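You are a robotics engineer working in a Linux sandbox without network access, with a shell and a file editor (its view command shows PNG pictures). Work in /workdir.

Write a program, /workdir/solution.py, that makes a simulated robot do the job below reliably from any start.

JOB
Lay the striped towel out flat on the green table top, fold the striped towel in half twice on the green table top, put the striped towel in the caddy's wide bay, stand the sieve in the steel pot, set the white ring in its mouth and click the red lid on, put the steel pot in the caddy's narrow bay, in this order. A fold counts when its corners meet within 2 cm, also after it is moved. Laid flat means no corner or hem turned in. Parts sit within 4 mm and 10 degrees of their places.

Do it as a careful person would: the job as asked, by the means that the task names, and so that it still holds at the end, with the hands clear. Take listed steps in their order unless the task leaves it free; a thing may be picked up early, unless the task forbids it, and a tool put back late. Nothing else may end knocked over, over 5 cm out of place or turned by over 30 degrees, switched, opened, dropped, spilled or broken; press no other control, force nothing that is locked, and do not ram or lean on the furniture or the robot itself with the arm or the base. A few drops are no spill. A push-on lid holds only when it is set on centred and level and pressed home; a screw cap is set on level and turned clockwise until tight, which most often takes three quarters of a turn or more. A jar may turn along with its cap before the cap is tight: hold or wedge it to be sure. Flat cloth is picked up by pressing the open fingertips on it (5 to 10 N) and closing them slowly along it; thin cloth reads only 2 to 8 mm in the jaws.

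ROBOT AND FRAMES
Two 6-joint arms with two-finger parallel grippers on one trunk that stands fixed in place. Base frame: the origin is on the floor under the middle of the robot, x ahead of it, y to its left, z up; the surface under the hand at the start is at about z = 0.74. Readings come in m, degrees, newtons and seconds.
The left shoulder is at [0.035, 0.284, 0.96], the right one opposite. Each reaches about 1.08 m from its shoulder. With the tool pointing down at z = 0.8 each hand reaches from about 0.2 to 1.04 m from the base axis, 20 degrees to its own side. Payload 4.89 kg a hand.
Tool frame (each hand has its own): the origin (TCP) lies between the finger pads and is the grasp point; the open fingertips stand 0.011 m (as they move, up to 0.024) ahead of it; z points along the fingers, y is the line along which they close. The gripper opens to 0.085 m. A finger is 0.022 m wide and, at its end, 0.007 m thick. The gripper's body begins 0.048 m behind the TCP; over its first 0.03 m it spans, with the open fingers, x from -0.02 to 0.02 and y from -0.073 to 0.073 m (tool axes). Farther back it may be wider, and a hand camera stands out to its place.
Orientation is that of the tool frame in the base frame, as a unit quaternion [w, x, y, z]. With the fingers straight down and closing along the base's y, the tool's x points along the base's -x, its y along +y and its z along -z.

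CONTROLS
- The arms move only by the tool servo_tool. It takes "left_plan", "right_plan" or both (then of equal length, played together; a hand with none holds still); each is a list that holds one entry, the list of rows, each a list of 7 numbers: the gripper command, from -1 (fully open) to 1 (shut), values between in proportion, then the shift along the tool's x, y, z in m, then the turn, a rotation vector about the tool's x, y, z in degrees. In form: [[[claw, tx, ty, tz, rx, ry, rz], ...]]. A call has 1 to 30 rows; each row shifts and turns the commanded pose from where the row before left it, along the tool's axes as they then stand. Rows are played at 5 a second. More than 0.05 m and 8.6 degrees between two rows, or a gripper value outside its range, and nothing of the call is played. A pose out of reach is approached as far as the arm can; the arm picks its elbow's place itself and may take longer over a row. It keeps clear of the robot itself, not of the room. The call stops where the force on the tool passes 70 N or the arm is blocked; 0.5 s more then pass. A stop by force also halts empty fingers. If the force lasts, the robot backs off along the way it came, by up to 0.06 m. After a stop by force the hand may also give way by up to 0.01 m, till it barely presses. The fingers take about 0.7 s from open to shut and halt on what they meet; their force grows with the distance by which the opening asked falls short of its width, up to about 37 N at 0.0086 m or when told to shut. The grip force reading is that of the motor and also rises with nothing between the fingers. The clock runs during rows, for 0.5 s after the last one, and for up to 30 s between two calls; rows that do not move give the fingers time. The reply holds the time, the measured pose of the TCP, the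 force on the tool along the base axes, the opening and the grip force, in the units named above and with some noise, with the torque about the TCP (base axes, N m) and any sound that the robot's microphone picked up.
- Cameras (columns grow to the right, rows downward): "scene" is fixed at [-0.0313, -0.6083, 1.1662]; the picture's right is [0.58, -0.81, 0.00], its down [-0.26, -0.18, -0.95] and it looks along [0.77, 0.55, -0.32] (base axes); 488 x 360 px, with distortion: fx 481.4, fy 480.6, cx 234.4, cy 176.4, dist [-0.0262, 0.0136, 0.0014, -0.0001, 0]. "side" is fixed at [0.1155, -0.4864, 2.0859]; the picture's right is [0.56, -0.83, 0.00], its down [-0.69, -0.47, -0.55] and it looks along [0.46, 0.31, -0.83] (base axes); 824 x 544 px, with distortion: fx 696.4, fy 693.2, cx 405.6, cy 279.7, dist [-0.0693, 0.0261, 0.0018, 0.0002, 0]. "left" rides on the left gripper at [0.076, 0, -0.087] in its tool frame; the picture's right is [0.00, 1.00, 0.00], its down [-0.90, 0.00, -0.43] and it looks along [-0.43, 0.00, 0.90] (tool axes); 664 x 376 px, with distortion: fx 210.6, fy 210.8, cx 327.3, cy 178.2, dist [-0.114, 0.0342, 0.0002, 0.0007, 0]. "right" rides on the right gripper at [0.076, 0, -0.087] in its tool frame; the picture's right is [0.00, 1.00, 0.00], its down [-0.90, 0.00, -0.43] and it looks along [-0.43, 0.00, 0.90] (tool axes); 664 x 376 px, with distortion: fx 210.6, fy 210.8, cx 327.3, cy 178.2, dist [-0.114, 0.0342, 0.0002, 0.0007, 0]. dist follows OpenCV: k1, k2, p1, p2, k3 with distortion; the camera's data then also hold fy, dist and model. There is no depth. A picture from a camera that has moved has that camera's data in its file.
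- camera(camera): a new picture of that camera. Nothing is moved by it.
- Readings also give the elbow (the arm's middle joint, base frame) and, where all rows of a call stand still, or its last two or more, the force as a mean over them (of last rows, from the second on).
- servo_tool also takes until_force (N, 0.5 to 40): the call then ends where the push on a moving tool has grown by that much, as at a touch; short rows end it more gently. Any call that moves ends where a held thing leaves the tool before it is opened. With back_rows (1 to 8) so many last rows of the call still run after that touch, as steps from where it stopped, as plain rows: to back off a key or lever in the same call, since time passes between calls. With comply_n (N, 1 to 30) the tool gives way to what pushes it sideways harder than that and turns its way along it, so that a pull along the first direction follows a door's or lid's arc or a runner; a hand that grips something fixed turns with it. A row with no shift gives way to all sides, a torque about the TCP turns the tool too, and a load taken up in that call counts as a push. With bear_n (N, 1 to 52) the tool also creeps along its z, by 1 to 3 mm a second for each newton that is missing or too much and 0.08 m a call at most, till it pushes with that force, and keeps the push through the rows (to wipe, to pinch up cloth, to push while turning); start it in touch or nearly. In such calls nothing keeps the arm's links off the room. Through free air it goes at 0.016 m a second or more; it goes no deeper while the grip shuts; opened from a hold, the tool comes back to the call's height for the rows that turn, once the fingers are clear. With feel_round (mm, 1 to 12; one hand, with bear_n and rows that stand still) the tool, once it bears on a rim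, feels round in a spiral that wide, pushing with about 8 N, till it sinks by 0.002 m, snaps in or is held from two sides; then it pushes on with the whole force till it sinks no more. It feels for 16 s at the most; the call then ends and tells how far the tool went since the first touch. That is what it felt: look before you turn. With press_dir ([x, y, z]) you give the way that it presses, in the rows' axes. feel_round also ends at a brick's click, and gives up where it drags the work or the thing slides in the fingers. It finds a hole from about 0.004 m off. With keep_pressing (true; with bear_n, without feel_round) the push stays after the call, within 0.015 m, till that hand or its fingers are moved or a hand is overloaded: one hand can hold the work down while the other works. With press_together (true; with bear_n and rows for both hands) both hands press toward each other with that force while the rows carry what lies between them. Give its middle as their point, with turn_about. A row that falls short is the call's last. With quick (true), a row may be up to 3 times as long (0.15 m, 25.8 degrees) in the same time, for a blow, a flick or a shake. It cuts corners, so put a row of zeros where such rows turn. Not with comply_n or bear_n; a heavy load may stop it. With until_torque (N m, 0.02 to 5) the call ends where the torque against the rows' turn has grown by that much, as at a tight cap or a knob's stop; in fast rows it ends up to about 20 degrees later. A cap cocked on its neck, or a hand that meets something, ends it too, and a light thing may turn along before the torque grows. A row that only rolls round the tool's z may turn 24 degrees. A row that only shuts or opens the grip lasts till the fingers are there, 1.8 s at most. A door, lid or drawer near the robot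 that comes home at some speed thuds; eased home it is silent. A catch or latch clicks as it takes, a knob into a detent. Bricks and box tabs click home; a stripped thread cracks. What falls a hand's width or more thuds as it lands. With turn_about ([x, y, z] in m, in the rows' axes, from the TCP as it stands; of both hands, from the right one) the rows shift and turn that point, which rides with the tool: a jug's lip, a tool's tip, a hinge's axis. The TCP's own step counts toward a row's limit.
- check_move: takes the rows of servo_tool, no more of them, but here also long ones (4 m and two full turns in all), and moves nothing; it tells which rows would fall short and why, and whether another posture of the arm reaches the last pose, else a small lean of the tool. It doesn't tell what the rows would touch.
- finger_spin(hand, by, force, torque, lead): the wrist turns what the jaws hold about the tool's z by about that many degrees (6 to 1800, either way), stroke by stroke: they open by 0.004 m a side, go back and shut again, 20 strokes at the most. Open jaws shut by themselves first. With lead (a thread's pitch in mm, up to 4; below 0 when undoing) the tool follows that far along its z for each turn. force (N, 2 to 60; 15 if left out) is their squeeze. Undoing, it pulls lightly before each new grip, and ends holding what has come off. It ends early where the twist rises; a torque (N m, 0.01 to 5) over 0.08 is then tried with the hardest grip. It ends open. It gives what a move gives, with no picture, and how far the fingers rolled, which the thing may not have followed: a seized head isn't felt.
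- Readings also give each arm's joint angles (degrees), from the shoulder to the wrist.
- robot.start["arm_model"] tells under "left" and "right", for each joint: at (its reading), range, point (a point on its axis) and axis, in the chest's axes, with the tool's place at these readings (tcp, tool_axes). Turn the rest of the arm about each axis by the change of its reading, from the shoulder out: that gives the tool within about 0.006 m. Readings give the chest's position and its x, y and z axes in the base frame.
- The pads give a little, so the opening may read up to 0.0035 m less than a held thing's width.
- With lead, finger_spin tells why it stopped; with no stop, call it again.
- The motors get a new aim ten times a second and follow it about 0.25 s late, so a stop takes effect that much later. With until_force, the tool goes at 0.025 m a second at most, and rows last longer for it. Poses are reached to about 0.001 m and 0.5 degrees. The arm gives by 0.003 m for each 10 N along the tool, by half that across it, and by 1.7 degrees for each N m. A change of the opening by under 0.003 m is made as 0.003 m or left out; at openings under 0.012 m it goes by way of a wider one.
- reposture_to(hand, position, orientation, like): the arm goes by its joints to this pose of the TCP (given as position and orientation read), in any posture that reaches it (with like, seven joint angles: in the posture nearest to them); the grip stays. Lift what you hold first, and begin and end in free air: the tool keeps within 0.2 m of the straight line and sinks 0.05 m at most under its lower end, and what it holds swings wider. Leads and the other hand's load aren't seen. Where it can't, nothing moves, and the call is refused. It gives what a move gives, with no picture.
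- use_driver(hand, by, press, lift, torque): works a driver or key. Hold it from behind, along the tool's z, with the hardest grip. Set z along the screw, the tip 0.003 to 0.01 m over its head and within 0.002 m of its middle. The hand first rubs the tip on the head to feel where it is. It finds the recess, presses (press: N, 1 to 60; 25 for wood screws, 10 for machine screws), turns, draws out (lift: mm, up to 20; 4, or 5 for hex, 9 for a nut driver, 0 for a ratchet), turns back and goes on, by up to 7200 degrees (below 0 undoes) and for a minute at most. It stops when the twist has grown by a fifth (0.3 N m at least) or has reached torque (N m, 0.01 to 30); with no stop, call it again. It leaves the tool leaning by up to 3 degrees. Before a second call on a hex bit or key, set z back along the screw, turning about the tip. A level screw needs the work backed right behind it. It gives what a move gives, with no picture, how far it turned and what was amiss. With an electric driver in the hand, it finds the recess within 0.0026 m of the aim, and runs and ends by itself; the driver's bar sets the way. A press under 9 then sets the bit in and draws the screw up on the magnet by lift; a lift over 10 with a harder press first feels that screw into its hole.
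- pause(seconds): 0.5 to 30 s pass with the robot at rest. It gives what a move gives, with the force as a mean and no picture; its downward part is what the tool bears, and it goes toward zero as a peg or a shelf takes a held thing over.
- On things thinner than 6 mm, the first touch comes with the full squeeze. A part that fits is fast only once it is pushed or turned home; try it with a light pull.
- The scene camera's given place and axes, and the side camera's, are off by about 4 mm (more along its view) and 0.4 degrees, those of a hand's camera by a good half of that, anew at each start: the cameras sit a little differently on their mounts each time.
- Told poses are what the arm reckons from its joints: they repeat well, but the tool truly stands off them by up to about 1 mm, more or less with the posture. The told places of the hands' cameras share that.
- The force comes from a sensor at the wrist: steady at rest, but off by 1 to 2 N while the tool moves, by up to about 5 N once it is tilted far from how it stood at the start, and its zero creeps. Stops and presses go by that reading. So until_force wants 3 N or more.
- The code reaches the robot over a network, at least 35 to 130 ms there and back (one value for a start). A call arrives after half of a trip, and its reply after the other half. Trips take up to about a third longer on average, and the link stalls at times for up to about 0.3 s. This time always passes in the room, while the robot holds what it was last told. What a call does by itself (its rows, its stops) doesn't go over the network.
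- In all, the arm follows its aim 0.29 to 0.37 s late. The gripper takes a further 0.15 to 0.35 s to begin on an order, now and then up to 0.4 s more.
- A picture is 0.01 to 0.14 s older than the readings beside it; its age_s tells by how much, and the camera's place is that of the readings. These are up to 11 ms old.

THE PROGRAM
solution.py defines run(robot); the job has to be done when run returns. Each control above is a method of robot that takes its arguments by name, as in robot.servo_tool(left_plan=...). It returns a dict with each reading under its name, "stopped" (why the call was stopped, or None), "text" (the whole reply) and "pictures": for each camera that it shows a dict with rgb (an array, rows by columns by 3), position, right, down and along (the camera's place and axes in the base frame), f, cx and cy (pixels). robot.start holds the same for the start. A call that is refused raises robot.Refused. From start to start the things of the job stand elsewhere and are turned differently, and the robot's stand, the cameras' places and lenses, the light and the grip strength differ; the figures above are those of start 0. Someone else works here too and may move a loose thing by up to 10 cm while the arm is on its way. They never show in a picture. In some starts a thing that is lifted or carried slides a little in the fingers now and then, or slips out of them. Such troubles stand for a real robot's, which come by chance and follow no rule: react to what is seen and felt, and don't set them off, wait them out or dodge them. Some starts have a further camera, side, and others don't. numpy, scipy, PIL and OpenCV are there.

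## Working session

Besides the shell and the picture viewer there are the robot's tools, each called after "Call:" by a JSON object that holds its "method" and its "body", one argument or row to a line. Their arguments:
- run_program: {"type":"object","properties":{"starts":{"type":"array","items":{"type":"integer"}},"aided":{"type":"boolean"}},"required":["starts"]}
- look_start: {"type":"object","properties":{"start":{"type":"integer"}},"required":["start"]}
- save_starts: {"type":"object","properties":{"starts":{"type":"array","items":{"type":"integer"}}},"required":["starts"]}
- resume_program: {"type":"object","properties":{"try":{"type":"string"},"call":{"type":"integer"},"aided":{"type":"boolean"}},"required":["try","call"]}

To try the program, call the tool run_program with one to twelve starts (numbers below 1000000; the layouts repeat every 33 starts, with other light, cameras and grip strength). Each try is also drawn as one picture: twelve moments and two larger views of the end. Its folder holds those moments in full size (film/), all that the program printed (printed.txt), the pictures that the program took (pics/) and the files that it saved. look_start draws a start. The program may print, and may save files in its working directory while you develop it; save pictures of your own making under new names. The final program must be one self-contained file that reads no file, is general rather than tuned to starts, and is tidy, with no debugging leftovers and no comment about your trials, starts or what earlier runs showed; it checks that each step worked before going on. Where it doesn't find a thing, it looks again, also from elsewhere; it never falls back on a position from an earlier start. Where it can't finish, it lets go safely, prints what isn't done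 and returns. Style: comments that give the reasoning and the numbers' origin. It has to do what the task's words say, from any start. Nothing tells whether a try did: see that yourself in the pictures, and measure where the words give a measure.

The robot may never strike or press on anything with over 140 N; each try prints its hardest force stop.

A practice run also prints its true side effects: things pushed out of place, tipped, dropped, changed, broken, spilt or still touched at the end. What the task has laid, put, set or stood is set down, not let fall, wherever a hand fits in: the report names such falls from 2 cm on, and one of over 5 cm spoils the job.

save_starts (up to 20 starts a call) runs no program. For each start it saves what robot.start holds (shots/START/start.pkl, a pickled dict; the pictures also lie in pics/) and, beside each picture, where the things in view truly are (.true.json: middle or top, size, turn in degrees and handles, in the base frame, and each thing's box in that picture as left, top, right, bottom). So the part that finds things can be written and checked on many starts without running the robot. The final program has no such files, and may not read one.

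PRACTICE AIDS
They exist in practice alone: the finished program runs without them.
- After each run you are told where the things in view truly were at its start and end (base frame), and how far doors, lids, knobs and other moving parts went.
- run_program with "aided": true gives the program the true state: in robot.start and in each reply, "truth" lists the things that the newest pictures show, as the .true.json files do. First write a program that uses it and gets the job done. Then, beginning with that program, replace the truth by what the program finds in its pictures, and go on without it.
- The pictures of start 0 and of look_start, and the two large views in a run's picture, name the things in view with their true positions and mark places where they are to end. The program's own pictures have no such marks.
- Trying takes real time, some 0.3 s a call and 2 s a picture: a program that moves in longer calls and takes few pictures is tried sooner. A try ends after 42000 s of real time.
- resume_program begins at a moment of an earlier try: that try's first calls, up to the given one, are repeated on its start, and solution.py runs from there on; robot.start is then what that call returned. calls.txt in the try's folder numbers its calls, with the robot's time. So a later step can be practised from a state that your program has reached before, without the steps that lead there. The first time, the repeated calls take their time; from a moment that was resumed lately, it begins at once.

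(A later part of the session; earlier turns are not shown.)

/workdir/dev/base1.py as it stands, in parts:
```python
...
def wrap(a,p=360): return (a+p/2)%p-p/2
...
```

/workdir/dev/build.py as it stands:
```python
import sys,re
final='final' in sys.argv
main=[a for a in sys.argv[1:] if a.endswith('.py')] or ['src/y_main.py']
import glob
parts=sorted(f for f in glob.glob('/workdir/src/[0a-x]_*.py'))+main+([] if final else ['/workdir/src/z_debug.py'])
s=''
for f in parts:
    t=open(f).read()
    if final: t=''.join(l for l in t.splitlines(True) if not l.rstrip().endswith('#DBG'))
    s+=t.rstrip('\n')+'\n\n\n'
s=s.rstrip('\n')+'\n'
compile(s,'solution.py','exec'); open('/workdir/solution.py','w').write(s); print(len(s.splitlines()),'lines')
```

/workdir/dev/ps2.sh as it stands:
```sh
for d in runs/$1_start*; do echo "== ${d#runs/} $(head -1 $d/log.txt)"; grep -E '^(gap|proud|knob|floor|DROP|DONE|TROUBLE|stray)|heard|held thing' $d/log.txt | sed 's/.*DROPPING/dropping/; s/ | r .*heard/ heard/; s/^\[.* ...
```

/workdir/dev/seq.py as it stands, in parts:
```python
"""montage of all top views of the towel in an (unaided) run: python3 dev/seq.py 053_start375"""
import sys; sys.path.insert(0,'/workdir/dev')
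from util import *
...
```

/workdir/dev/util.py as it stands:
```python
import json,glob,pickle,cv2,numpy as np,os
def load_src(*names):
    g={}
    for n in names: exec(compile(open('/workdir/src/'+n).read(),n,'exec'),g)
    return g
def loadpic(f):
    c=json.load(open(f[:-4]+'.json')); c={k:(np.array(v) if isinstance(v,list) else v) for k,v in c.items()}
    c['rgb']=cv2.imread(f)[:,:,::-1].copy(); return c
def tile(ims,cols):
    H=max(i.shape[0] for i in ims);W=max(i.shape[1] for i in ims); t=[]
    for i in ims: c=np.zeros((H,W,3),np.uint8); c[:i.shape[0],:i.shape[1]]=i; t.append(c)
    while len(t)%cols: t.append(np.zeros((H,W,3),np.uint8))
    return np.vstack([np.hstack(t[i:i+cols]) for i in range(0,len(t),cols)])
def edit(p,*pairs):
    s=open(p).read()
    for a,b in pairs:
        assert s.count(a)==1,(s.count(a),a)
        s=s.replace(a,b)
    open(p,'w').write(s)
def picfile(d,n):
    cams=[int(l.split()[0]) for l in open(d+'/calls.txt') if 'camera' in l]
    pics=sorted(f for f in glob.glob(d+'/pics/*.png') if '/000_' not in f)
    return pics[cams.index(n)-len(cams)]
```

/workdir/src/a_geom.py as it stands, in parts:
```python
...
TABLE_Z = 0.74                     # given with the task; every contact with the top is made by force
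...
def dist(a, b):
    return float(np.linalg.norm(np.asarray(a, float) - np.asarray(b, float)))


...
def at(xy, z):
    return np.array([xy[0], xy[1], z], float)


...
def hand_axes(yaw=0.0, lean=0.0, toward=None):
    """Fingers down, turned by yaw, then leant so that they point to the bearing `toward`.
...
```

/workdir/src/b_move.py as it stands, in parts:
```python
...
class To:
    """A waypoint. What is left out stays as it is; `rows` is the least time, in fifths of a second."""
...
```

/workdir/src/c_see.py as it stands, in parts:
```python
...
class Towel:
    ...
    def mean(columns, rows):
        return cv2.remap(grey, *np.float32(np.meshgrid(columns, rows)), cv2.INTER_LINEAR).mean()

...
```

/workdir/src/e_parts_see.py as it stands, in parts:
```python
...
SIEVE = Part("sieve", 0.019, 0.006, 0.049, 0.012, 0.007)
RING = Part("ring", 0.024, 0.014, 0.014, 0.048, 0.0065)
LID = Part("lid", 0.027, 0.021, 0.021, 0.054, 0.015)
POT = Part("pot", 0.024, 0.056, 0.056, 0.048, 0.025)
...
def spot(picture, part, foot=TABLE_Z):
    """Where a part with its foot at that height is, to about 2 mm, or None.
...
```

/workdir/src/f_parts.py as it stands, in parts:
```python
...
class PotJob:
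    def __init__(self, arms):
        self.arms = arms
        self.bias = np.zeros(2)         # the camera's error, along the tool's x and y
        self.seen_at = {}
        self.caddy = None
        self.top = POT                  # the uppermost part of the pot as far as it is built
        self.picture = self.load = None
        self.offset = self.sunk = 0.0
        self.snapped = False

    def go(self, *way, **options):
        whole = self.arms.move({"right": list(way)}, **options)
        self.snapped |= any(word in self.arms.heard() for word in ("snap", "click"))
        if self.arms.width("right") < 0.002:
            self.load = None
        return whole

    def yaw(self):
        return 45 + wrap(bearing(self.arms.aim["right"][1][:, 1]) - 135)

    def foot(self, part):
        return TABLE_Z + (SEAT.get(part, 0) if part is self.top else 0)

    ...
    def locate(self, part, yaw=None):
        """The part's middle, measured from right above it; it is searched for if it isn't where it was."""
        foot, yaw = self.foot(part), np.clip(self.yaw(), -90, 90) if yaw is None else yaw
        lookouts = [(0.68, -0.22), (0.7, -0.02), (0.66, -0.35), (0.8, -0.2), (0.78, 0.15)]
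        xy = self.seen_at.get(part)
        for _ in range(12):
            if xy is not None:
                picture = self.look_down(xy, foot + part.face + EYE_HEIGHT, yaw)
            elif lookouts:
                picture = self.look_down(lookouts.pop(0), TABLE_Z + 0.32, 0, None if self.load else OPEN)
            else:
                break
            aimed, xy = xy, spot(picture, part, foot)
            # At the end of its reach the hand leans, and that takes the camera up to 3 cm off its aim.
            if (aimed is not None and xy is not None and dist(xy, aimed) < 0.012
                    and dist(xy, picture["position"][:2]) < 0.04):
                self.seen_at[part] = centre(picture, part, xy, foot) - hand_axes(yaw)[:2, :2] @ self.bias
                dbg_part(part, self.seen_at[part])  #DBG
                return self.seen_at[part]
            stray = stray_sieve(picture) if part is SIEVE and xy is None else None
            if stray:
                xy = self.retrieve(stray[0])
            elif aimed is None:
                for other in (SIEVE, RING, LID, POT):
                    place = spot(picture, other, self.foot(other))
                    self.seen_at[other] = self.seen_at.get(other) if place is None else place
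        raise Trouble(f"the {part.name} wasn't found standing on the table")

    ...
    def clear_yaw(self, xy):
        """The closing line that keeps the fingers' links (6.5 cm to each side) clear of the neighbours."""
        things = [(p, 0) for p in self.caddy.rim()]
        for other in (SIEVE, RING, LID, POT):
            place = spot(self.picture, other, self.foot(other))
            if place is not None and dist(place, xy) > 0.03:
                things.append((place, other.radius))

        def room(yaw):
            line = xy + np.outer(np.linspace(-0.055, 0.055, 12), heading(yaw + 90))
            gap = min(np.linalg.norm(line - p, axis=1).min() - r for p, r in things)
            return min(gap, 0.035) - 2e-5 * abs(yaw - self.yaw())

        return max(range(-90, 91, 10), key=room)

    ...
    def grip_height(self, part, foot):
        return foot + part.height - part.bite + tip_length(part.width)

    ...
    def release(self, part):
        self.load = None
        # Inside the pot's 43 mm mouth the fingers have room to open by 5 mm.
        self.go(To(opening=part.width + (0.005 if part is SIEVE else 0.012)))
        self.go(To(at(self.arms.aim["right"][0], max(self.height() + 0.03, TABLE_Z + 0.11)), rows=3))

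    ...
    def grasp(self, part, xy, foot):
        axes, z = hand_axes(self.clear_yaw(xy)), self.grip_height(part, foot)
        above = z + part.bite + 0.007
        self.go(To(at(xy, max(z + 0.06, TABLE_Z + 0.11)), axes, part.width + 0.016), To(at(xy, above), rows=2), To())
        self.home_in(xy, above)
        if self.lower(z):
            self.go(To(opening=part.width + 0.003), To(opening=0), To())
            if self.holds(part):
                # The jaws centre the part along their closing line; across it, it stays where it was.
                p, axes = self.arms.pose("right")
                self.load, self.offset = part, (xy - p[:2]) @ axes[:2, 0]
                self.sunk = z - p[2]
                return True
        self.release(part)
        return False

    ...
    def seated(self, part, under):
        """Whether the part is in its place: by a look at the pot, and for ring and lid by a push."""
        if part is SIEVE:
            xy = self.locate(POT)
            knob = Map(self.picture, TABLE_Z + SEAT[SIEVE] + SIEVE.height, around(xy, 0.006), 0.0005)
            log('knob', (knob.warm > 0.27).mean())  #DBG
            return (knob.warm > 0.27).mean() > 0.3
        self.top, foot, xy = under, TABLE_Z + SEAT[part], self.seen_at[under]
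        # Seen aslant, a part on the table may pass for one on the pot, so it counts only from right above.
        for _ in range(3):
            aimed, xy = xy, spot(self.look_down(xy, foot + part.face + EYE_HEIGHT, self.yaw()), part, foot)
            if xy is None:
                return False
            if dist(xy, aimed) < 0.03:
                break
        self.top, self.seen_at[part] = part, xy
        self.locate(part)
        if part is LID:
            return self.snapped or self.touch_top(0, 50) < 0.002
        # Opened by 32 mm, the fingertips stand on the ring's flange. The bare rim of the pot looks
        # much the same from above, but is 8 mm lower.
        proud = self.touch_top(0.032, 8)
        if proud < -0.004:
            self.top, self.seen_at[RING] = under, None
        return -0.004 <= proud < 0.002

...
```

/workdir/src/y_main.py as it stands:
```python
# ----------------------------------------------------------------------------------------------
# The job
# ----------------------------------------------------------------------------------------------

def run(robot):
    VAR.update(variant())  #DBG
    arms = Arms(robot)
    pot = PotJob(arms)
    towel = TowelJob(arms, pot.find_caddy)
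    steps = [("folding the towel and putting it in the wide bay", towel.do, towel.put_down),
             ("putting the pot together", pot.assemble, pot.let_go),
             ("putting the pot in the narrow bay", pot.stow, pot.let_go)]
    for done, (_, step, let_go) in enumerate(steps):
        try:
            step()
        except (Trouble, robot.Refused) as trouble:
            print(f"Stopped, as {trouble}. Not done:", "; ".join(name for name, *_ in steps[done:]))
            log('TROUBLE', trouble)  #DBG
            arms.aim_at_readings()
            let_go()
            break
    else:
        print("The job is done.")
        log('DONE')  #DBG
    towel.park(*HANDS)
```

```bash
cd /workdir; cat > /tmp/ed.py <<'E'
import sys; sys.path.insert(0,'/workdir/dev')
from util import edit
edit('/workdir/src/f_parts.py',
("""        self.picture = self.load = None
""","""        self.blocked = []               # yaws at which the fingers didn't get down beside the part
        self.picture = self.load = None
"""),
("""            place = spot(self.picture, other, self.foot(other))
            if place is not None and dist(place, xy) > 0.03:
""","""            # The camera sees only 6 cm to the side away from the hand.
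            place = spot(self.picture, other, self.foot(other))
            place = self.seen_at.get(other) if place is None else place
            if place is not None and dist(place, xy) > 0.03:
"""),
("""            return min(gap, 0.035) - 2e-5 * abs(yaw - self.yaw())
""","""            tried = sum(abs(wrap(yaw - other, 180)) < 15 for other in self.blocked)
            return min(gap, 0.035) - 0.02 * tried - 2e-5 * abs(yaw - self.yaw())
"""),
("""        axes, z = hand_axes(self.clear_yaw(xy)), self.grip_height(part, foot)
        above = z + part.bite + 0.007
        self.go(To(at(xy, max(z + 0.06, TABLE_Z + 0.11)), axes, part.width + 0.016), To(at(xy, above), rows=2), To())
""","""        yaw, z = self.clear_yaw(xy), self.grip_height(part, foot)
        above = z + part.bite + 0.007
        self.go(To(at(xy, max(z + 0.06, TABLE_Z + 0.11)), hand_axes(yaw), part.width + 0.016),
                To(at(xy, above), rows=2), To())
"""),
("""                self.sunk = z - p[2]
                return True
        self.release(part)
""","""                self.sunk, self.blocked = z - p[2], []
                return True
        else:
            self.blocked.append(yaw)
        self.release(part)
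"""),
("""            return (knob.warm > 0.27).mean() > 0.3
""","""            if (knob.warm > 0.27).mean() < 0.3:
                return False
            self.seen_at[SIEVE] = xy
            return True
"""),
("""        for other in (SIEVE, RING, LID, POT):
            # The camera""","""        for other in (SIEVE, RING, LID, POT):
            # The camera"""),
)
E
python3 /tmp/ed.py; sed -n '/def clear_yaw/,/def retrieve/p' src/f_parts.py
echo '[{"drops":{}}]' > /tmp/var.json; echo 0 > /tmp/ctr; python3 dev/build.py dev/p8.py
python3 - <<'E'
import json,glob,numpy as np
# tightest layouts: distance of each part to the pot
for f in sorted(glob.glob('/workdir/shots/*/pics/000_scene.true.json'))[:1]: print(f)
import os
out=[]
for d in glob.glob('/workdir/shots/*'):
    T={}
    for f in glob.glob(d+'/**/*.true.json',recursive=True):
        j=json.load(open(f)); j=j if isinstance(j,list) else j.get('things',j)
        for x in j: T[x['name']]=x
    try:
        P=[np.array(T[n]['centre'][:2]) for n in ('steel pot','brass sieve','splash ring','washer lid')]
        out.append((round(min(np.linalg.norm(p-P[0]) for p in P[1:]),3),os.path.basename(d)))
    except Exception as e: pass
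print(sorted(out))
E
```

```text
    def clear_yaw(self, xy):
        """The closing line that keeps the fingers' links (6.5 cm to each side) clear of the neighbours."""
        things = [(p, 0) for p in self.caddy.rim()]
        for other in (SIEVE, RING, LID, POT):
            # The camera sees only 6 cm to the side away from the hand.
            place = spot(self.picture, other, self.foot(other))
            place = self.seen_at.get(other) if place is None else place
            if place is not None and dist(place, xy) > 0.03:
                things.append((place, other.radius))

        def room(yaw):
            line = xy + np.outer(np.linspace(-0.055, 0.055, 12), heading(yaw + 90))
            gap = min(np.linalg.norm(line - p, axis=1).min() - r for p, r in things)
            tried = sum(abs(wrap(yaw - other, 180)) < 15 for other in self.blocked)
            return min(gap, 0.035) - 0.02 * tried - 2e-5 * abs(yaw - self.yaw())

        return max(range(-90, 91, 10), key=room)

    # ---- handling

    def grip_height(self, part, foot):
        return foot + part.height - part.bite + tip_length(part.width)

    def height(self):
        return self.arms.pose("right")[0][2]

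    def holds(self, part):
        """The pads give, so the opening reads up to 3.5 mm under the width."""
        return -0.005 < self.arms.width("right") - part.width < 0.002

    def home_in(self, xy, z):
        """Takes out what the rows' rounding has left; the arm doesn't answer to less than 0.6 mm."""
        miss = at(xy, z) - self.arms.pose("right")[0]
        if np.abs(miss[:2]).max() > 0.0006:
            self.go(To(self.arms.aim["right"][0] + 0.8 * miss))

    def lower(self, z):
        """Goes straight down to z or to the first touch; True if there was no touch."""
        return self.go(To(self.arms.aim["right"][0] + (z - self.height()) * UP), until_force=4)

    def release(self, part):
        self.load = None
        # Inside the pot's 43 mm mouth the fingers have room to open by 5 mm.
        self.go(To(opening=part.width + (0.005 if part is SIEVE else 0.012)))
        self.go(To(at(self.arms.aim["right"][0], max(self.height() + 0.03, TABLE_Z + 0.11)), rows=3))

    def pick(self, part, yaw=None):
        return self.grasp(part, self.locate(part, yaw), self.foot(part))

    def grasp(self, part, xy, foot):
        yaw, z = self.clear_yaw(xy), self.grip_height(part, foot)
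        above = z + part.bite + 0.007
        self.go(To(at(xy, max(z + 0.06, TABLE_Z + 0.11)), hand_axes(yaw), part.width + 0.016),
                To(at(xy, above), rows=2), To())
        self.home_in(xy, above)
        if self.lower(z):
            self.go(To(opening=part.width + 0.003), To(opening=0), To())
            if self.holds(part):
                # The jaws centre the part along their closing line; across it, it stays where it was.
                p, axes = self.arms.pose("right")
                self.load, self.offset = part, (xy - p[:2]) @ axes[:2, 0]
                self.sunk, self.blocked = z - p[2], []
                return True
        else:
            self.blocked.append(yaw)
        self.release(part)
        return False

    def retrieve(self, xy):
2116 lines
/workdir/shots/0/pics/000_scene.true.json
[(np.float64(0.068), '18'), (np.float64(0.072), '22'), (np.float64(0.073), '1'), (np.float64(0.073), '14'), (np.float64(0.073), '34'), (np.float64(0.073), '67'), (np.float64(0.074), '27'), (np.float64(0.075), '4'), (np.float64(0.076), '28'), (np.float64(0.077), '15'), (np.float64(0.077), '24'), (np.float64(0.078), '0'), (np.float64(0.078), '33'), (np.float64(0.078), '66'), (np.float64(0.078), '99'), (np.float64(0.079), '9'), (np.float64(0.08), '11'), (np.float64(0.08), '5'), (np.float64(0.081), '13'), (np.float64(0.081), '26'), (np.float64(0.082), '21'), (np.float64(0.082), '31'), (np.float64(0.083), '20'), (np.float64(0.084), '6'), (np.float64(0.086), '16'), (np.float64(0.086), '23'), (np.float64(0.086), '32'), (np.float64(0.089), '17'), (np.float64(0.089), '3'), (np.float64(0.09), '25'), (np.float64(0.095), '30'), (np.float64(0.097), '29'), (np.float64(0.098), '7'), (np.float64(0.101), '12'), (np.float64(0.103), '2'), (np.float64(0.103), '35'), (np.float64(0.103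), '68'), (np.float64(0.106), '10'), (np.float64(0.114), '19'), (np.float64(0.161), '8')]
```

Call:
{"method": "run_program", "body": {
  "starts": [18,22,1,14,27,4,28,15,24,0,9,11],
  "aided": true
}}

```text
start 18: the program ran to its end; ended at 135 s after 89 calls; force stops 0; side effects: none; picture: runs/059_start18/film.png
truly, at the start (base frame, m): striped towel middle [0.898, 0.148, 0.761], its own corners [[0.793, 0.101, 0.756], [0.859, 0.155, 0.741], [0.994, 0.243, 0.741], [0.903, 0.234, 0.741]], 21% lying open; green table top top [0.925, 0.15, 0.74], turned -90.0 degrees; caddy's wide bay top [0.955, -0.213, 0.745], turned -90.0 degrees; steel pot middle [0.766, -0.176, 0.768], turned -94.0 degrees; brass sieve middle [0.723, -0.299, 0.764], turned -86.0 degrees; splash ring middle [0.698, -0.17, 0.747], turned 175.0 degrees; washer lid middle [0.721, -0.372, 0.75], turned -142.0 degrees; caddy's narrow bay top [0.955, -0.34, 0.745], turned -90.0 degrees
truly, at the end (base frame, m): striped towel middle [0.898, 0.148, 0.761], its own corners [[0.793, 0.101, 0.756], [0.859, 0.155, 0.741], [0.994, 0.243, 0.741], [0.903, 0.234, 0.741]], 21% lying open; caddy's wide bay top [0.955, -0.213, 0.745], turned -90.0 degrees; steel pot middle [0.952, -0.341, 0.773], turned -92.0 degrees; brass sieve middle [0.954, -0.341, 0.773], turned -82.0 degrees; splash ring middle [0.953, -0.341, 0.802], turned -53.0 degrees; washer lid middle [0.953, -0.341, 0.803], turned -142.0 degrees; caddy's narrow bay top [0.955, -0.34, 0.745], turned -90.0 degrees; wooden caddy middle [0.955, -0.25, 0.756], turned -90.0 degrees; door lever middle [0.539, 0.772, 1.021], turned to -0.0 degrees (shut 0.0, open 40.0); folded yellow t-shirt middle [0.858, 0.548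, 0.77], turned -89.0 degrees; folded yellow t-shirt middle [0.853, 0.552, 0.75], turned -91.0 degrees
truly, parts that move: door lever turns from 0 (shut) to 40 (open) degrees: -0 at the start, -0 to -0 on the way, -0 at the end

start 22: the program ran to its end; ended at 119 s after 81 calls; force stops 0; side effects: none; picture: runs/059_start22/film.png
truly, at the start (base frame, m): striped towel middle [0.962, 0.22, 0.76], its own corners [[0.849, 0.17, 0.755], [0.915, 0.236, 0.741], [1.085, 0.286, 0.741], [0.989, 0.128, 0.741]], 22% lying open; green table top top [0.925, 0.15, 0.74], turned -90.0 degrees; caddy's wide bay top [0.955, -0.213, 0.745], turned -90.0 degrees; steel pot middle [0.704, -0.271, 0.768], turned 83.0 degrees; brass sieve middle [0.769, -0.15, 0.764], turned -84.0 degrees; splash ring middle [0.776, -0.273, 0.747], turned 178.0 degrees; washer lid middle [0.762, -0.373, 0.75], turned 129.0 degrees; caddy's narrow bay top [0.955, -0.34, 0.745], turned -90.0 degrees
truly, at the end (base frame, m): striped towel middle [0.962, 0.22, 0.76], its own corners [[0.849, 0.17, 0.755], [0.915, 0.236, 0.741], [1.085, 0.286, 0.741], [0.989, 0.128, 0.741]], 22% lying open; green table top top [0.925, 0.15, 0.74], turned -90.0 degrees; caddy's wide bay top [0.955, -0.212, 0.745], turned -90.0 degrees; steel pot middle [0.953, -0.339, 0.773], turned 83.0 degrees; brass sieve middle [0.953, -0.34, 0.773], turned -6.0 degrees; splash ring middle [0.953, -0.34, 0.802], turned 70.0 degrees; washer lid middle [0.953, -0.339, 0.802], turned 59.0 degrees; caddy's narrow bay top [0.955, -0.34, 0.745], turned -90.0 degrees; wooden caddy middle [0.955, -0.25, 0.756], turned -90.0 degrees; door lever middle [0.539, 0.772, 1.021], turned to -0.0 degrees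 (shut 0.0, open 40.0); folded yellow t-shirt middle [0.858, 0.548, 0.77], turned -89.0 degrees; folded yellow t-shirt middle [0.853, 0.552, 0.75], turned -91.0 degrees
truly, parts that move: door lever turns from 0 (shut) to 40 (open) degrees: -0 at the start, -0 to -0 on the way, -0 at the end

start 1: the program ran to its end; ended at 145 s after 103 calls; force stops 0; side effects: none; picture: runs/059_start1/film.png
truly, at the start (base frame, m): striped towel middle [0.885, 0.292, 0.76], its own corners [[0.782, 0.235, 0.761], [0.839, 0.297, 0.741], [0.993, 0.381, 0.741], [0.931, 0.208, 0.741]], 22% lying open; green table top top [0.875, 0.2, 0.74], turned -90.0 degrees; caddy's wide bay top [0.905, -0.163, 0.745], turned -90.0 degrees; steel pot middle [0.725, -0.175, 0.768], turned 165.0 degrees; brass sieve middle [0.653, -0.161, 0.764], turned 76.0 degrees; splash ring middle [0.721, -0.248, 0.747], turned -175.0 degrees; washer lid middle [0.679, -0.323, 0.75], turned 89.0 degrees; caddy's narrow bay top [0.905, -0.29, 0.745], turned -90.0 degrees; wooden caddy middle [0.905, -0.2, 0.756], turned -90.0 degrees
truly, at the end (base frame, m): striped towel middle [0.885, 0.292, 0.76], its own corners [[0.782, 0.235, 0.761], [0.839, 0.297, 0.741], [0.993, 0.381, 0.741], [0.931, 0.208, 0.741]], 22% lying open; green table top top [0.875, 0.2, 0.74], turned -90.0 degrees; caddy's wide bay top [0.905, -0.163, 0.745], turned -90.0 degrees; steel pot middle [0.905, -0.291, 0.773], turned 168.0 degrees; brass sieve middle [0.906, -0.291, 0.773], turned 83.0 degrees; splash ring middle [0.905, -0.291, 0.802], turned 50.0 degrees; washer lid middle [0.905, -0.291, 0.802], turned 90.0 degrees; caddy's narrow bay top [0.905, -0.29, 0.745], turned -90.0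 degrees; wooden caddy middle [0.905, -0.2, 0.756], turned -90.0 degrees; folded yellow t-shirt middle [0.808, 0.598, 0.77], turned -89.0 degrees; folded yellow t-shirt middle [0.803, 0.602, 0.75], turned -91.0 degrees; door lever middle [0.489, 0.822, 1.021], turned to -0.0 degrees (shut 0.0, open 40.0)
truly, parts that move: door lever turns from 0 (shut) to 40 (open) degrees: -0 at the start, -0 to -0 on the way, -0 at the end

start 14: the program ran to its end; ended at 109 s after 80 calls; force stops 0; side effects: none; picture: runs/059_start14/film.png
truly, at the start (base frame, m): striped towel middle [0.906, 0.208, 0.758], its own corners [[0.772, 0.193, 0.773], [0.868, 0.216, 0.741], [1.013, 0.286, 0.741], [0.92, 0.109, 0.741]], 25% lying open; green table top top [0.875, 0.2, 0.74], turned -90.0 degrees; caddy's wide bay top [0.905, -0.163, 0.745], turned -90.0 degrees; steel pot middle [0.653, -0.066, 0.768], turned 9.0 degrees; brass sieve middle [0.659, -0.139, 0.764], turned 169.0 degrees; splash ring middle [0.731, -0.073, 0.747], turned 84.0 degrees; washer lid middle [0.684, -0.224, 0.75], turned -122.0 degrees; caddy's narrow bay top [0.905, -0.29, 0.745], turned -90.0 degrees; folded yellow t-shirt middle [0.808, 0.598, 0.77], turned -89.0 degrees; folded yellow t-shirt middle [0.803, 0.602, 0.75], turned -91.0 degrees; wooden caddy middle [0.905, -0.2, 0.756], turned -90.0 degrees
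truly, at the end (base frame, m): striped towel middle [0.906, 0.208, 0.758], its own corners [[0.772, 0.193, 0.773], [0.868, 0.216, 0.741], [1.013, 0.286, 0.741], [0.92, 0.109, 0.741]], 25% lying open; green table top top [0.875, 0.2, 0.74], turned -90.0 degrees; caddy's wide bay top [0.905, -0.163, 0.745], turned -90.0 degrees; steel pot middle [0.903, -0.29, 0.773], turned 9.0 degrees; brass sieve middle [0.904, -0.29, 0.773], turned 170.0 degrees; splash ring middle [0.903, -0.29, 0.802], turned 14.0 degrees; washer lid middle [0.903, -0.29, 0.802], turned -122.0 degrees; caddy's narrow bay top [0.905, -0.29, 0.745], turned -90.0 degrees; wooden caddy middle [0.905, -0.2, 0.756], turned -90.0 degrees; folded yellow t-shirt middle [0.808, 0.598, 0.77], turned -89.0 degrees; folded yellow t-shirt middle [0.803, 0.602, 0.75], turned -91.0 degrees; door lever middle [0.489, 0.822, 1.021], turned to -0.0 degrees (shut 0.0, open 40.0)
truly, parts that move: door lever turns from 0 (shut) to 40 (open) degrees: -0 at the start, -0 to -0 on the way, -0 at the end

start 27: the program ran to its end; ended at 155 s after 101 calls; force stops 0; side effects: none; picture: runs/059_start27/film.png
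truly, at the start (base frame, m): striped towel middle [0.862, 0.21, 0.762], its own corners [[0.755, 0.163, 0.746], [0.822, 0.217, 0.741], [0.987, 0.282, 0.741], [0.909, 0.157, 0.761]], 19% lying open; green table top top [0.875, 0.15, 0.74], turned -90.0 degrees; caddy's wide bay top [0.905, -0.213, 0.745], turned -90.0 degrees; steel pot middle [0.715, -0.146, 0.768], turned 163.0 degrees; brass sieve middle [0.635, -0.184, 0.764], turned 153.0 degrees; splash ring middle [0.714, -0.22, 0.747], turned 173.0 degrees; washer lid middle [0.682, -0.379, 0.75], turned -115.0 degrees; caddy's narrow bay top [0.905, -0.34, 0.745], turned -90.0 degrees
truly, at the end (base frame, m): striped towel middle [0.862, 0.21, 0.762], its own corners [[0.755, 0.163, 0.746], [0.822, 0.217, 0.741], [0.987, 0.282, 0.741], [0.909, 0.157, 0.761]], 19% lying open; green table top top [0.875, 0.15, 0.74], turned -90.0 degrees; caddy's wide bay top [0.905, -0.213, 0.745], turned -90.0 degrees; steel pot middle [0.905, -0.341, 0.773], turned 161.0 degrees; brass sieve middle [0.905, -0.341, 0.773], turned 82.0 degrees; splash ring middle [0.906, -0.341, 0.802], turned 120.0 degrees; washer lid middle [0.905, -0.341, 0.802], turned -175.0 degrees; caddy's narrow bay top [0.905, -0.34, 0.745], turned -90.0 degrees; wooden caddy middle [0.905, -0.25, 0.756], turned -90.0 degrees; folded yellow t-shirt middle [0.808, 0.548, 0.77], turned -89.0 degrees; folded yellow t-shirt middle [0.803, 0.552, 0.75], turned -91.0 degrees; door lever middle [0.489, 0.772, 1.021], turned to -0.0 degrees (shut 0.0, open 40.0)
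truly, parts that move: door lever turns from 0 (shut) to 40 (open) degrees: -0 at the start, -0 to -0 on the way, -0 at the end

start 4: the program ran to its end; ended at 136 s after 81 calls; force stops 0; side effects: none; picture: runs/059_start4/film.png
truly, at the start (base frame, m): striped towel middle [0.892, 0.228, 0.76], its own corners [[0.766, 0.186, 0.748], [0.842, 0.235, 0.741], [1.011, 0.299, 0.741], [0.933, 0.164, 0.741]], 21% lying open; green table top top [0.875, 0.15, 0.74], turned -90.0 degrees; caddy's wide bay top [0.905, -0.213, 0.745], turned -90.0 degrees; steel pot middle [0.723, -0.13, 0.768], turned 51.0 degrees; brass sieve middle [0.716, -0.205, 0.764], turned -179.0 degrees; splash ring middle [0.649, -0.286, 0.747], turned 60.0 degrees; washer lid middle [0.674, -0.37, 0.75], turned 114.0 degrees; caddy's narrow bay top [0.905, -0.34, 0.745], turned -90.0 degrees; folded yellow t-shirt middle [0.808, 0.548, 0.77], turned -89.0 degrees; folded yellow t-shirt middle [0.803, 0.552, 0.75], turned -91.0 degrees
truly, at the end (base frame, m): striped towel middle [0.892, 0.228, 0.76], its own corners [[0.766, 0.186, 0.748], [0.842, 0.235, 0.741], [1.011, 0.299, 0.741], [0.933, 0.164, 0.741]], 21% lying open; green table top top [0.875, 0.15, 0.74], turned -90.0 degrees; caddy's wide bay top [0.905, -0.213, 0.745], turned -90.0 degrees; steel pot middle [0.908, -0.338, 0.773], turned 60.0 degrees; brass sieve middle [0.908, -0.338, 0.773], turned 59.0 degrees; splash ring middle [0.909, -0.338, 0.802], turned 57.0 degrees; washer lid middle [0.908, -0.338, 0.802], turned 116.0 degrees; caddy's narrow bay top [0.905, -0.34, 0.745], turned -90.0 degrees; wooden caddy middle [0.905, -0.25, 0.756], turned -90.0 degrees; folded yellow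 t-shirt middle [0.808, 0.548, 0.77], turned -89.0 degrees; folded yellow t-shirt middle [0.803, 0.552, 0.75], turned -91.0 degrees; door lever middle [0.489, 0.772, 1.021], turned to -0.0 degrees (shut 0.0, open 40.0)
truly, parts that move: door lever turns from 0 (shut) to 40 (open) degrees: -0 at the start, -0 to -0 on the way, -0 at the end

start 28: the program ran to its end; ended at 113 s after 83 calls; force stops 0; side effects: none; picture: runs/059_start28/film.png
truly, at the start (base frame, m): striped towel middle [0.872, 0.18, 0.757], its own corners [[0.736, 0.118, 0.768], [0.823, 0.153, 0.741], [0.957, 0.261, 0.741], [0.924, 0.194, 0.752]], 25% lying open; green table top top [0.875, 0.15, 0.74], turned -90.0 degrees; caddy's wide bay top [0.905, -0.213, 0.745], turned -90.0 degrees; steel pot middle [0.729, -0.184, 0.768], turned 172.0 degrees; brass sieve middle [0.653, -0.191, 0.764], turned -65.0 degrees; splash ring middle [0.66, -0.266, 0.747], turned -22.0 degrees; washer lid middle [0.68, -0.353, 0.75], turned -73.0 degrees; caddy's narrow bay top [0.905, -0.34, 0.745], turned -90.0 degrees; wooden caddy middle [0.905, -0.25, 0.756], turned -90.0 degrees
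truly, at the end (base frame, m): striped towel middle [0.872, 0.18, 0.757], its own corners [[0.736, 0.118, 0.768], [0.823, 0.153, 0.741], [0.957, 0.261, 0.741], [0.924, 0.194, 0.752]], 25% lying open; green table top top [0.875, 0.15, 0.74], turned -90.0 degrees; caddy's wide bay top [0.905, -0.213, 0.745], turned -90.0 degrees; steel pot middle [0.903, -0.342, 0.773], turned 175.0 degrees; brass sieve middle [0.903, -0.342, 0.773], turned -112.0 degrees; splash ring middle [0.903, -0.342, 0.802], turned -17.0 degrees; washer lid middle [0.903, -0.342, 0.802], turned -71.0 degrees; caddy's narrow bay top [0.905, -0.34, 0.745], turned -90.0 degrees; wooden caddy middle [0.905, -0.25, 0.756], turned -90.0 degrees; folded yellow t-shirt middle [0.808, 0.548, 0.77], turned -89.0 degrees; folded yellow t-shirt middle [0.803, 0.552, 0.75], turned -91.0 degrees; door lever middle [0.489, 0.772, 1.021], turned to -0.0 degrees (shut 0.0, open 40.0)
truly, parts that move: door lever turns from 0 (shut) to 40 (open) degrees: -0 at the start, -0 to -0 on the way, -0 at the end

start 15: the program ran to its end; ended at 115 s after 78 calls; force stops 0; side effects: none; picture: runs/059_start15/film.png
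truly, at the start (base frame, m): striped towel middle [0.906, 0.158, 0.758], its own corners [[0.771, 0.143, 0.773], [0.868, 0.166, 0.741], [1.013, 0.236, 0.741], [0.919, 0.059, 0.741]], 25% lying open; green table top top [0.875, 0.15, 0.74], turned -90.0 degrees; caddy's wide bay top [0.905, -0.213, 0.745], turned -90.0 degrees; steel pot middle [0.682, -0.151, 0.768], turned 83.0 degrees; brass sieve middle [0.717, -0.22, 0.764], turned -166.0 degrees; splash ring middle [0.708, -0.293, 0.747], turned -40.0 degrees; washer lid middle [0.681, -0.392, 0.75], turned -157.0 degrees; caddy's narrow bay top [0.905, -0.34, 0.745], turned -90.0 degrees; wooden caddy middle [0.905, -0.25, 0.756], turned -90.0 degrees
truly, at the end (base frame, m): striped towel middle [0.906, 0.158, 0.758], its own corners [[0.771, 0.143, 0.773], [0.868, 0.166, 0.741], [1.013, 0.236, 0.741], [0.919, 0.059, 0.741]], 25% lying open; green table top top [0.875, 0.15, 0.74], turned -90.0 degrees; caddy's wide bay top [0.905, -0.213, 0.745], turned -90.0 degrees; steel pot middle [0.905, -0.337, 0.773], turned 81.0 degrees; brass sieve middle [0.906, -0.337, 0.773], turned 145.0 degrees; splash ring middle [0.905, -0.338, 0.802], turned -164.0 degrees; washer lid middle [0.905, -0.337, 0.802], turned -156.0 degrees; caddy's narrow bay top [0.905, -0.34, 0.745], turned -90.0 degrees; wooden caddy middle [0.905, -0.25, 0.756], turned -90.0 degrees; folded yellow t-shirt middle [0.808, 0.548, 0.77], turned -89.0 degrees; folded yellow t-shirt middle [0.803, 0.552, 0.75], turned -91.0 degrees

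start 24: the program ran to its end; ended at 134 s after 81 calls; force stops 0; side effects: none; picture: runs/059_start24/film.png
truly, at the start (base frame, m): striped towel middle [0.906, 0.158, 0.758], its own corners [[0.771, 0.143, 0.773], [0.868, 0.166, 0.741], [1.013, 0.237, 0.741], [0.919, 0.06, 0.741]], 25% lying open; green table top top [0.875, 0.15, 0.74], turned -90.0 degrees; caddy's wide bay top [0.905, -0.213, 0.745], turned -90.0 degrees; steel pot middle [0.714, -0.18, 0.768], turned 10.0 degrees; brass sieve middle [0.649, -0.138, 0.764], turned 173.0 degrees; splash ring middle [0.658, -0.284, 0.747], turned 116.0 degrees; washer lid middle [0.689, -0.372, 0.75], turned 121.0 degrees; caddy's narrow bay top [0.905, -0.34, 0.745], turned -90.0 degrees; wooden caddy middle [0.905, -0.25, 0.756], turned -90.0 degrees
truly, at the end (base frame, m): striped towel middle [0.906, 0.158, 0.758], its own corners [[0.771, 0.143, 0.773], [0.868, 0.166, 0.741], [1.013, 0.237, 0.741], [0.919, 0.06, 0.741]], 25% lying open; green table top top [0.875, 0.15, 0.74], turned -90.0 degrees; caddy's wide bay top [0.905, -0.212, 0.745], turned -90.0 degrees; steel pot middle [0.902, -0.34, 0.773], turned 11.0 degrees; brass sieve middle [0.903, -0.341, 0.773], turned -97.0 degrees; splash ring middle [0.901, -0.34, 0.802], turned 119.0 degrees; washer lid middle [0.902, -0.34, 0.802], turned 90.0 degrees; caddy's narrow bay top [0.905, -0.34, 0.745], turned -90.0 degrees; wooden caddy middle [0.905, -0.25, 0.756], turned -90.0 degrees; folded yellow t-shirt middle [0.808, 0.548, 0.77], turned -89.0 degrees; folded yellow t-shirt middle [0.803, 0.552, 0.75], turned -91.0 degrees; door lever middle [0.489, 0.772, 1.021], turned to -0.0 degrees (shut 0.0,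 open 40.0)
truly, parts that move: door lever turns from 0 (shut) to 40 (open) degrees: -0 at the start, -0 to -0 on the way, -0 at the end

start 0: the program ran to its end; ended at 126 s after 81 calls; force stops 0; side effects: none; picture: runs/059_start0/film.png
truly, at the start (base frame, m): striped towel middle [0.906, 0.158, 0.758], its own corners [[0.771, 0.143, 0.773], [0.868, 0.166, 0.741], [1.013, 0.236, 0.741], [0.919, 0.059, 0.741]], 25% lying open; green table top top [0.875, 0.15, 0.74], turned -90.0 degrees; caddy's wide bay top [0.905, -0.213, 0.745], turned -90.0 degrees; steel pot middle [0.669, -0.248, 0.768], turned -95.0 degrees; brass sieve middle [0.625, -0.123, 0.764], turned 88.0 degrees; splash ring middle [0.701, -0.12, 0.747], turned -79.0 degrees; washer lid middle [0.679, -0.325, 0.75], turned 166.0 degrees; caddy's narrow bay top [0.905, -0.34, 0.745], turned -90.0 degrees; wooden caddy middle [0.905, -0.25, 0.756], turned -90.0 degrees
truly, at the end (base frame, m): striped towel middle [0.906, 0.158, 0.758], its own corners [[0.771, 0.143, 0.773], [0.868, 0.166, 0.741], [1.013, 0.236, 0.741], [0.919, 0.059, 0.741]], 25% lying open; green table top top [0.875, 0.15, 0.74], turned -90.0 degrees; caddy's wide bay top [0.905, -0.213, 0.745], turned -90.0 degrees; steel pot middle [0.906, -0.342, 0.773], turned -91.0 degrees; brass sieve middle [0.905, -0.342, 0.773], turned 156.0 degrees; splash ring middle [0.906, -0.342, 0.802], turned -27.0 degrees; washer lid middle [0.906, -0.342, 0.802], turned 166.0 degrees; caddy's narrow bay top [0.905, -0.34, 0.745], turned -90.0 degrees; wooden caddy middle [0.905, -0.25, 0.756], turned -90.0 degrees; folded yellow t-shirt middle [0.808, 0.548, 0.77], turned -89.0 degrees; folded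 yellow t-shirt middle [0.803, 0.552, 0.75], turned -91.0 degrees; door lever middle [0.489, 0.772, 1.021], turned to -0.0 degrees (shut 0.0, open 40.0)
truly, parts that move: door lever turns from 0 (shut) to 40 (open) degrees: -0 at the start, -0 to -0 on the way, -0 at the end

start 9: the program ran to its end; ended at 128 s after 78 calls; force stops 0; side effects: none; picture: runs/059_start9/film.png
truly, at the start (base frame, m): striped towel middle [0.844, 0.194, 0.759], its own corners [[0.736, 0.158, 0.744], [0.811, 0.186, 0.741], [0.948, 0.293, 0.741], [0.812, 0.222, 0.785]], 21% lying open; green table top top [0.875, 0.15, 0.74], turned -90.0 degrees; caddy's wide bay top [0.905, -0.213, 0.745], turned -90.0 degrees; steel pot middle [0.721, -0.194, 0.768], turned -176.0 degrees; brass sieve middle [0.656, -0.149, 0.764], turned -72.0 degrees; splash ring middle [0.718, -0.276, 0.747], turned -150.0 degrees; washer lid middle [0.722, -0.362, 0.75], turned 164.0 degrees; caddy's narrow bay top [0.905, -0.34, 0.745], turned -90.0 degrees; wooden caddy middle [0.905, -0.25, 0.756], turned -90.0 degrees
truly, at the end (base frame, m): striped towel middle [0.844, 0.194, 0.759], its own corners [[0.736, 0.158, 0.744], [0.811, 0.186, 0.741], [0.948, 0.293, 0.741], [0.812, 0.222, 0.785]], 21% lying open; green table top top [0.875, 0.15, 0.74], turned -90.0 degrees; caddy's wide bay top [0.905, -0.213, 0.745], turned -90.0 degrees; steel pot middle [0.903, -0.339, 0.773], turned -175.0 degrees; brass sieve middle [0.903, -0.338, 0.773], turned 19.0 degrees; splash ring middle [0.903, -0.339, 0.802], turned 165.0 degrees; washer lid middle [0.903, -0.339, 0.802], turned 84.0 degrees; caddy's narrow bay top [0.905, -0.34, 0.745], turned -90.0 degrees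; wooden caddy middle [0.905, -0.25, 0.756], turned -90.0 degrees; folded yellow t-shirt middle [0.808, 0.548, 0.77], turned -89.0 degrees; folded yellow t-shirt middle [0.803, 0.552, 0.75], turned -91.0 degrees; door lever middle [0.489, 0.772, 1.021], turned to -0.0 degrees (shut 0.0, open 40.0)
truly, parts that move: door lever turns from 0 (shut) to 40 (open) degrees: -0 at the start, -0 to -0 on the way, -0 at the end

start 11: the program ran to its end; ended at 114 s after 80 calls; force stops 0; side effects: none; picture: runs/059_start11/film.png
truly, at the start (base frame, m): striped towel middle [0.842, 0.189, 0.759], its own corners [[0.715, 0.16, 0.764], [0.803, 0.201, 0.741], [0.952, 0.267, 0.741], [0.846, 0.093, 0.741]], 24% lying open; green table top top [0.875, 0.15, 0.74], turned -90.0 degrees; caddy's wide bay top [0.905, -0.213, 0.745], turned -90.0 degrees; steel pot middle [0.651, -0.274, 0.768], turned 73.0 degrees; brass sieve middle [0.703, -0.155, 0.764], turned -22.0 degrees; splash ring middle [0.73, -0.26, 0.747], turned 178.0 degrees; washer lid middle [0.704, -0.36, 0.75], turned 174.0 degrees; caddy's narrow bay top [0.905, -0.34, 0.745], turned -90.0 degrees
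truly, at the end (base frame, m): striped towel middle [0.842, 0.189, 0.759], its own corners [[0.715, 0.16, 0.764], [0.803, 0.201, 0.741], [0.952, 0.267, 0.741], [0.846, 0.093, 0.741]], 24% lying open; green table top top [0.875, 0.15, 0.74], turned -90.0 degrees; caddy's wide bay top [0.905, -0.213, 0.745], turned -90.0 degrees; steel pot middle [0.905, -0.343, 0.773], turned 69.0 degrees; brass sieve middle [0.905, -0.343, 0.773], turned 33.0 degrees; splash ring middle [0.905, -0.343, 0.802], turned -106.0 degrees; washer lid middle [0.905, -0.343, 0.802], turned 113.0 degrees; caddy's narrow bay top [0.905, -0.34, 0.745], turned -90.0 degrees; wooden caddy middle [0.905, -0.25, 0.756], turned -90.0 degrees; folded yellow t-shirt middle [0.808, 0.548, 0.77], turned -89.0 degrees; folded yellow t-shirt middle [0.803, 0.552, 0.75], turned -91.0 degrees; door lever middle [0.489, 0.772, 1.021], turned to -0.0 degrees (shut 0.0, open 40.0)
truly, parts that move: door lever turns from 0 (shut) to 40 (open) degrees: -0 at the start, -0 to -0 on the way, -0 at the end
```

```bash
cd /workdir; cp dev/final_055.py solution.py; bash dev/ps2.sh 059 | cut -c1-330
```

```text
== 059_start0 {'drops': {}}
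gap sieve 0.0058;knob 0.8717;gap ring 0.0053;gap felt ring -0.0015;proud ring 0.0008;gap lid 0.0088;gap felt lid 0.0005;heard: snap;floor 0.0002;DONE;
== 059_start1 {'drops': {}}
LOST;knob 0.0;gap sieve 0.0065;knob 0.944;gap ring 0.0033;proud ring 0.0002;gap lid 0.0169;gap felt lid 0.0083;gap felt lid 0.0011;heard: snap;floor 0.0001;DONE;
== 059_start11 {'drops': {}}
gap sieve 0.0062;knob 0.664;gap ring 0.0051;gap felt ring -0.0001;proud ring -0.0001;gap lid 0.0163;gap felt lid 0.0007;heard: snap;floor 0.0;DONE;
== 059_start14 {'drops': {}}
gap sieve 0.0062;knob 0.8704;gap ring 0.0058;gap felt ring 0.0002;proud ring 0.0003;gap lid 0.0009;heard: snap;floor 0.0004;DONE;
== 059_start15 {'drops': {}}
gap sieve 0.0062;knob 0.8976;gap ring -0.0008;proud ring -0.0002;gap lid 0.0091;gap felt lid 0.0015;heard: snap;floor -0.0002;DONE;
== 059_start18 {'drops': {}}
gap sieve 0.0059;knob 0.7056;gap ring 0.005;gap felt ring -0.0019;proud ring 0.0008;gap lid 0.0009;heard: snap;floor -0.0001;DONE;
== 059_start22 {'drops': {}}
gap sieve 0.0059;knob 0.7536;gap ring 0.0056;gap felt ring 0.0001;proud ring -0.0004;gap lid 0.0011;heard: snap;floor -0.0005;DONE;
== 059_start24 {'drops': {}}
gap sieve 0.0054;knob 0.9296;gap ring 0.0057;gap felt ring -0.0015;proud ring 0.001;gap lid 0.0167;gap felt lid 0.0078;gap felt lid 0.0003;heard: snap;floor 0.0;DONE;
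== 059_start27 {'drops': {}}
gap sieve 0.0056;knob 0.7648;gap ring 0.0056;gap felt ring -0.0008;proud ring -0.0011;proud ring -0.0009;gap lid 0.0088;gap felt lid 0.0007;heard: snap;floor -0.0002;DONE;
== 059_start28 {'drops': {}}
gap sieve 0.0061;knob 0.9328;gap ring 0.0;proud ring -0.0002;gap lid 0.0168;gap felt lid 0.0083;gap felt lid 0.0014;heard: snap;floor 0.0003;DONE;
== 059_start4 {'drops': {}}
gap sieve 0.0058;knob 0.9088;gap ring 0.0055;gap felt ring -0.0002;proud ring -0.0002;gap lid 0.0167;gap felt lid 0.0086;gap felt lid 0.001;heard: snap;floor -0.0002;DONE;
== 059_start9 {'drops': {}}
gap sieve 0.0061;knob 0.8768;gap ring 0.0051;gap felt ring -0.0015;proud ring -0.0008;gap lid 0.0006;heard: snap;floor -0.0005;DONE;
```

```bash
cd /workdir; python3 dev/build.py final; cp solution.py dev/final_060.py; awk 'length>120' solution.py | wc -l; grep -nE "log\(|dbg|DBG|VAR|open\(|start [0-9]|trial|run 0" solution.py; python3 -m pyflakes solution.py 2>&1 | head; python3 - <<'E'
import ast,builtins
t=ast.parse(open('/workdir/solution.py').read())
defs={n.name for n in ast.walk(t) if isinstance(n,(ast.FunctionDef,ast.ClassDef))}
top={x.id for n in t.body if isinstance(n,ast.Assign) for tg in n.targets for x in ast.walk(tg) if isinstance(x,ast.Name)}
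used={n.id for n in ast.walk(t) if isinstance(n,ast.Name) and isinstance(n.ctx,ast.Load)}|{n.attr for n in ast.walk(t) if isinstance(n,ast.Attribute)}
print('unused',(defs|top)-used)
stored={n.id for n in ast.walk(t) if isinstance(n,ast.Name) and isinstance(n.ctx,ast.Store)}|{a.arg for n in ast.walk(t) if isinstance(n,ast.arguments) for a in n.args+n.kwonlyargs+[x for x in (n.vararg,n.kwarg) if x]}
print('undefined',{n.id for n in ast.walk(t) if isinstance(n,ast.Name)}-stored-defs-set(dir(builtins)))
E
diff dev/final_055.py solution.py | grep -c '^[<>]'; sed -n '/    def retrieve/,/    def stand_up/p;/    def seated/,/    def assemble/p' solution.py
```

```text
1974 lines
0
336:        top = (g > 0.1) & (w < 0.25) & (li > np.log(50)) & (free > 0)
348:        r, g, b = np.moveaxis(np.log(cv2.GaussianBlur(rgb.astype(np.float32), (0, 0), 0.6) + 4), -1, 0)
python3.13: No module named pyflakes
unused {'__init__'}
undefined {'Rotation', 'trouble', 'np', 'cv2'}
161
    def retrieve(self, xy):
        """Stands a sieve that has fallen near xy on the bare table where the towel lay, unless it is
        on the table and upright already. Gives where to look for it then."""
        stray = stray_sieve(self.look_down(xy, TABLE_Z + EYE_HEIGHT, 0, OPEN))
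        if not stray:
            return None
        middle, way = stray
        if dist(middle, xy) > 0.01 or spot(self.picture, SIEVE) is not None:
            return middle
        place = np.array([self.caddy.centre[0] - 0.18, RIGHT_HANDS_SIDE - 0.04])
        # Lying, it is a T whose foot is some 3.5 cm from its middle; standing, it has a radius of 2 cm.
        if dist(way, 0) > 0.023:
            return place if self.stand_up(middle, way, place) else middle
        # It stands in the caddy or on another part. Shut fingertips feel how high its knob is.
        self.go(To(at(middle, TABLE_Z + 0.14), opening=0), To(rows=3))
        self.lower(self.grip_height(SIEVE, TABLE_Z))
        if not self.grasp(SIEVE, middle, self.height() - tip_length(0) - SIEVE.height):
            return middle
        self.seen_at[SIEVE] = place
        self.put_back(SIEVE)
        return place

    def stand_up(self, middle, way, place):
    def seated(self, part, under):
        """Whether the part is in its place: by a look at the pot, and for ring and lid by a push."""
        if part is SIEVE:
            xy = self.locate(POT)
            knob = Map(self.picture, TABLE_Z + SEAT[SIEVE] + SIEVE.height, around(xy, 0.006), 0.0005)
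            if (knob.warm > 0.27).mean() < 0.3:
                return False
            self.seen_at[SIEVE] = xy
            return True
        self.top, foot, xy = under, TABLE_Z + SEAT[part], self.seen_at[under]
        # Seen aslant, a part on the table may pass for one on the pot, so it counts only from right above.
        for _ in range(3):
            aimed, xy = xy, spot(self.look_down(xy, foot + part.face + EYE_HEIGHT, self.yaw()), part, foot)
            if xy is None:
                return False
            if dist(xy, aimed) < 0.03:
                break
        self.top, self.seen_at[part] = part, xy
        self.locate(part)
        if part is LID:
            return self.snapped or self.touch_top(0, 50) < 0.002
        # Opened by 32 mm, the fingertips stand on the ring's flange. The bare rim of the pot looks
        # much the same from above, but is 8 mm lower.
        proud = self.touch_top(0.032, 8)
        if proud < -0.004:
            self.top, self.seen_at[RING] = under, None
        return -0.004 <= proud < 0.002

    def fit(self, part, under):
        """Takes a part to its seat on the part under it."""
        for attempt in range(6):
            # A lid that didn't go on may have taken the ring along or knocked it off.
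            if attempt and part is LID and self.top is RING and not self.seated(RING, POT):
                self.fit(RING, POT)
            if self.load is not part and not self.pick(part, self.side(part)):
                continue
            self.top, self.snapped = under, False
            if self.set_on(part):
                if part is LID:
                    # It begins to slide in the jaws at about 30 N; more is given with the fingertips.
                    self.press(22)
                self.release(part)
            elif self.load:
                self.put_back(part)
                continue
            # One that has slipped out of the fingers may have come down on the pot, too.
            if self.seated(part, under):
                return
        raise Trouble(f"the {part.name} isn't seated")

    def assemble(self):
```

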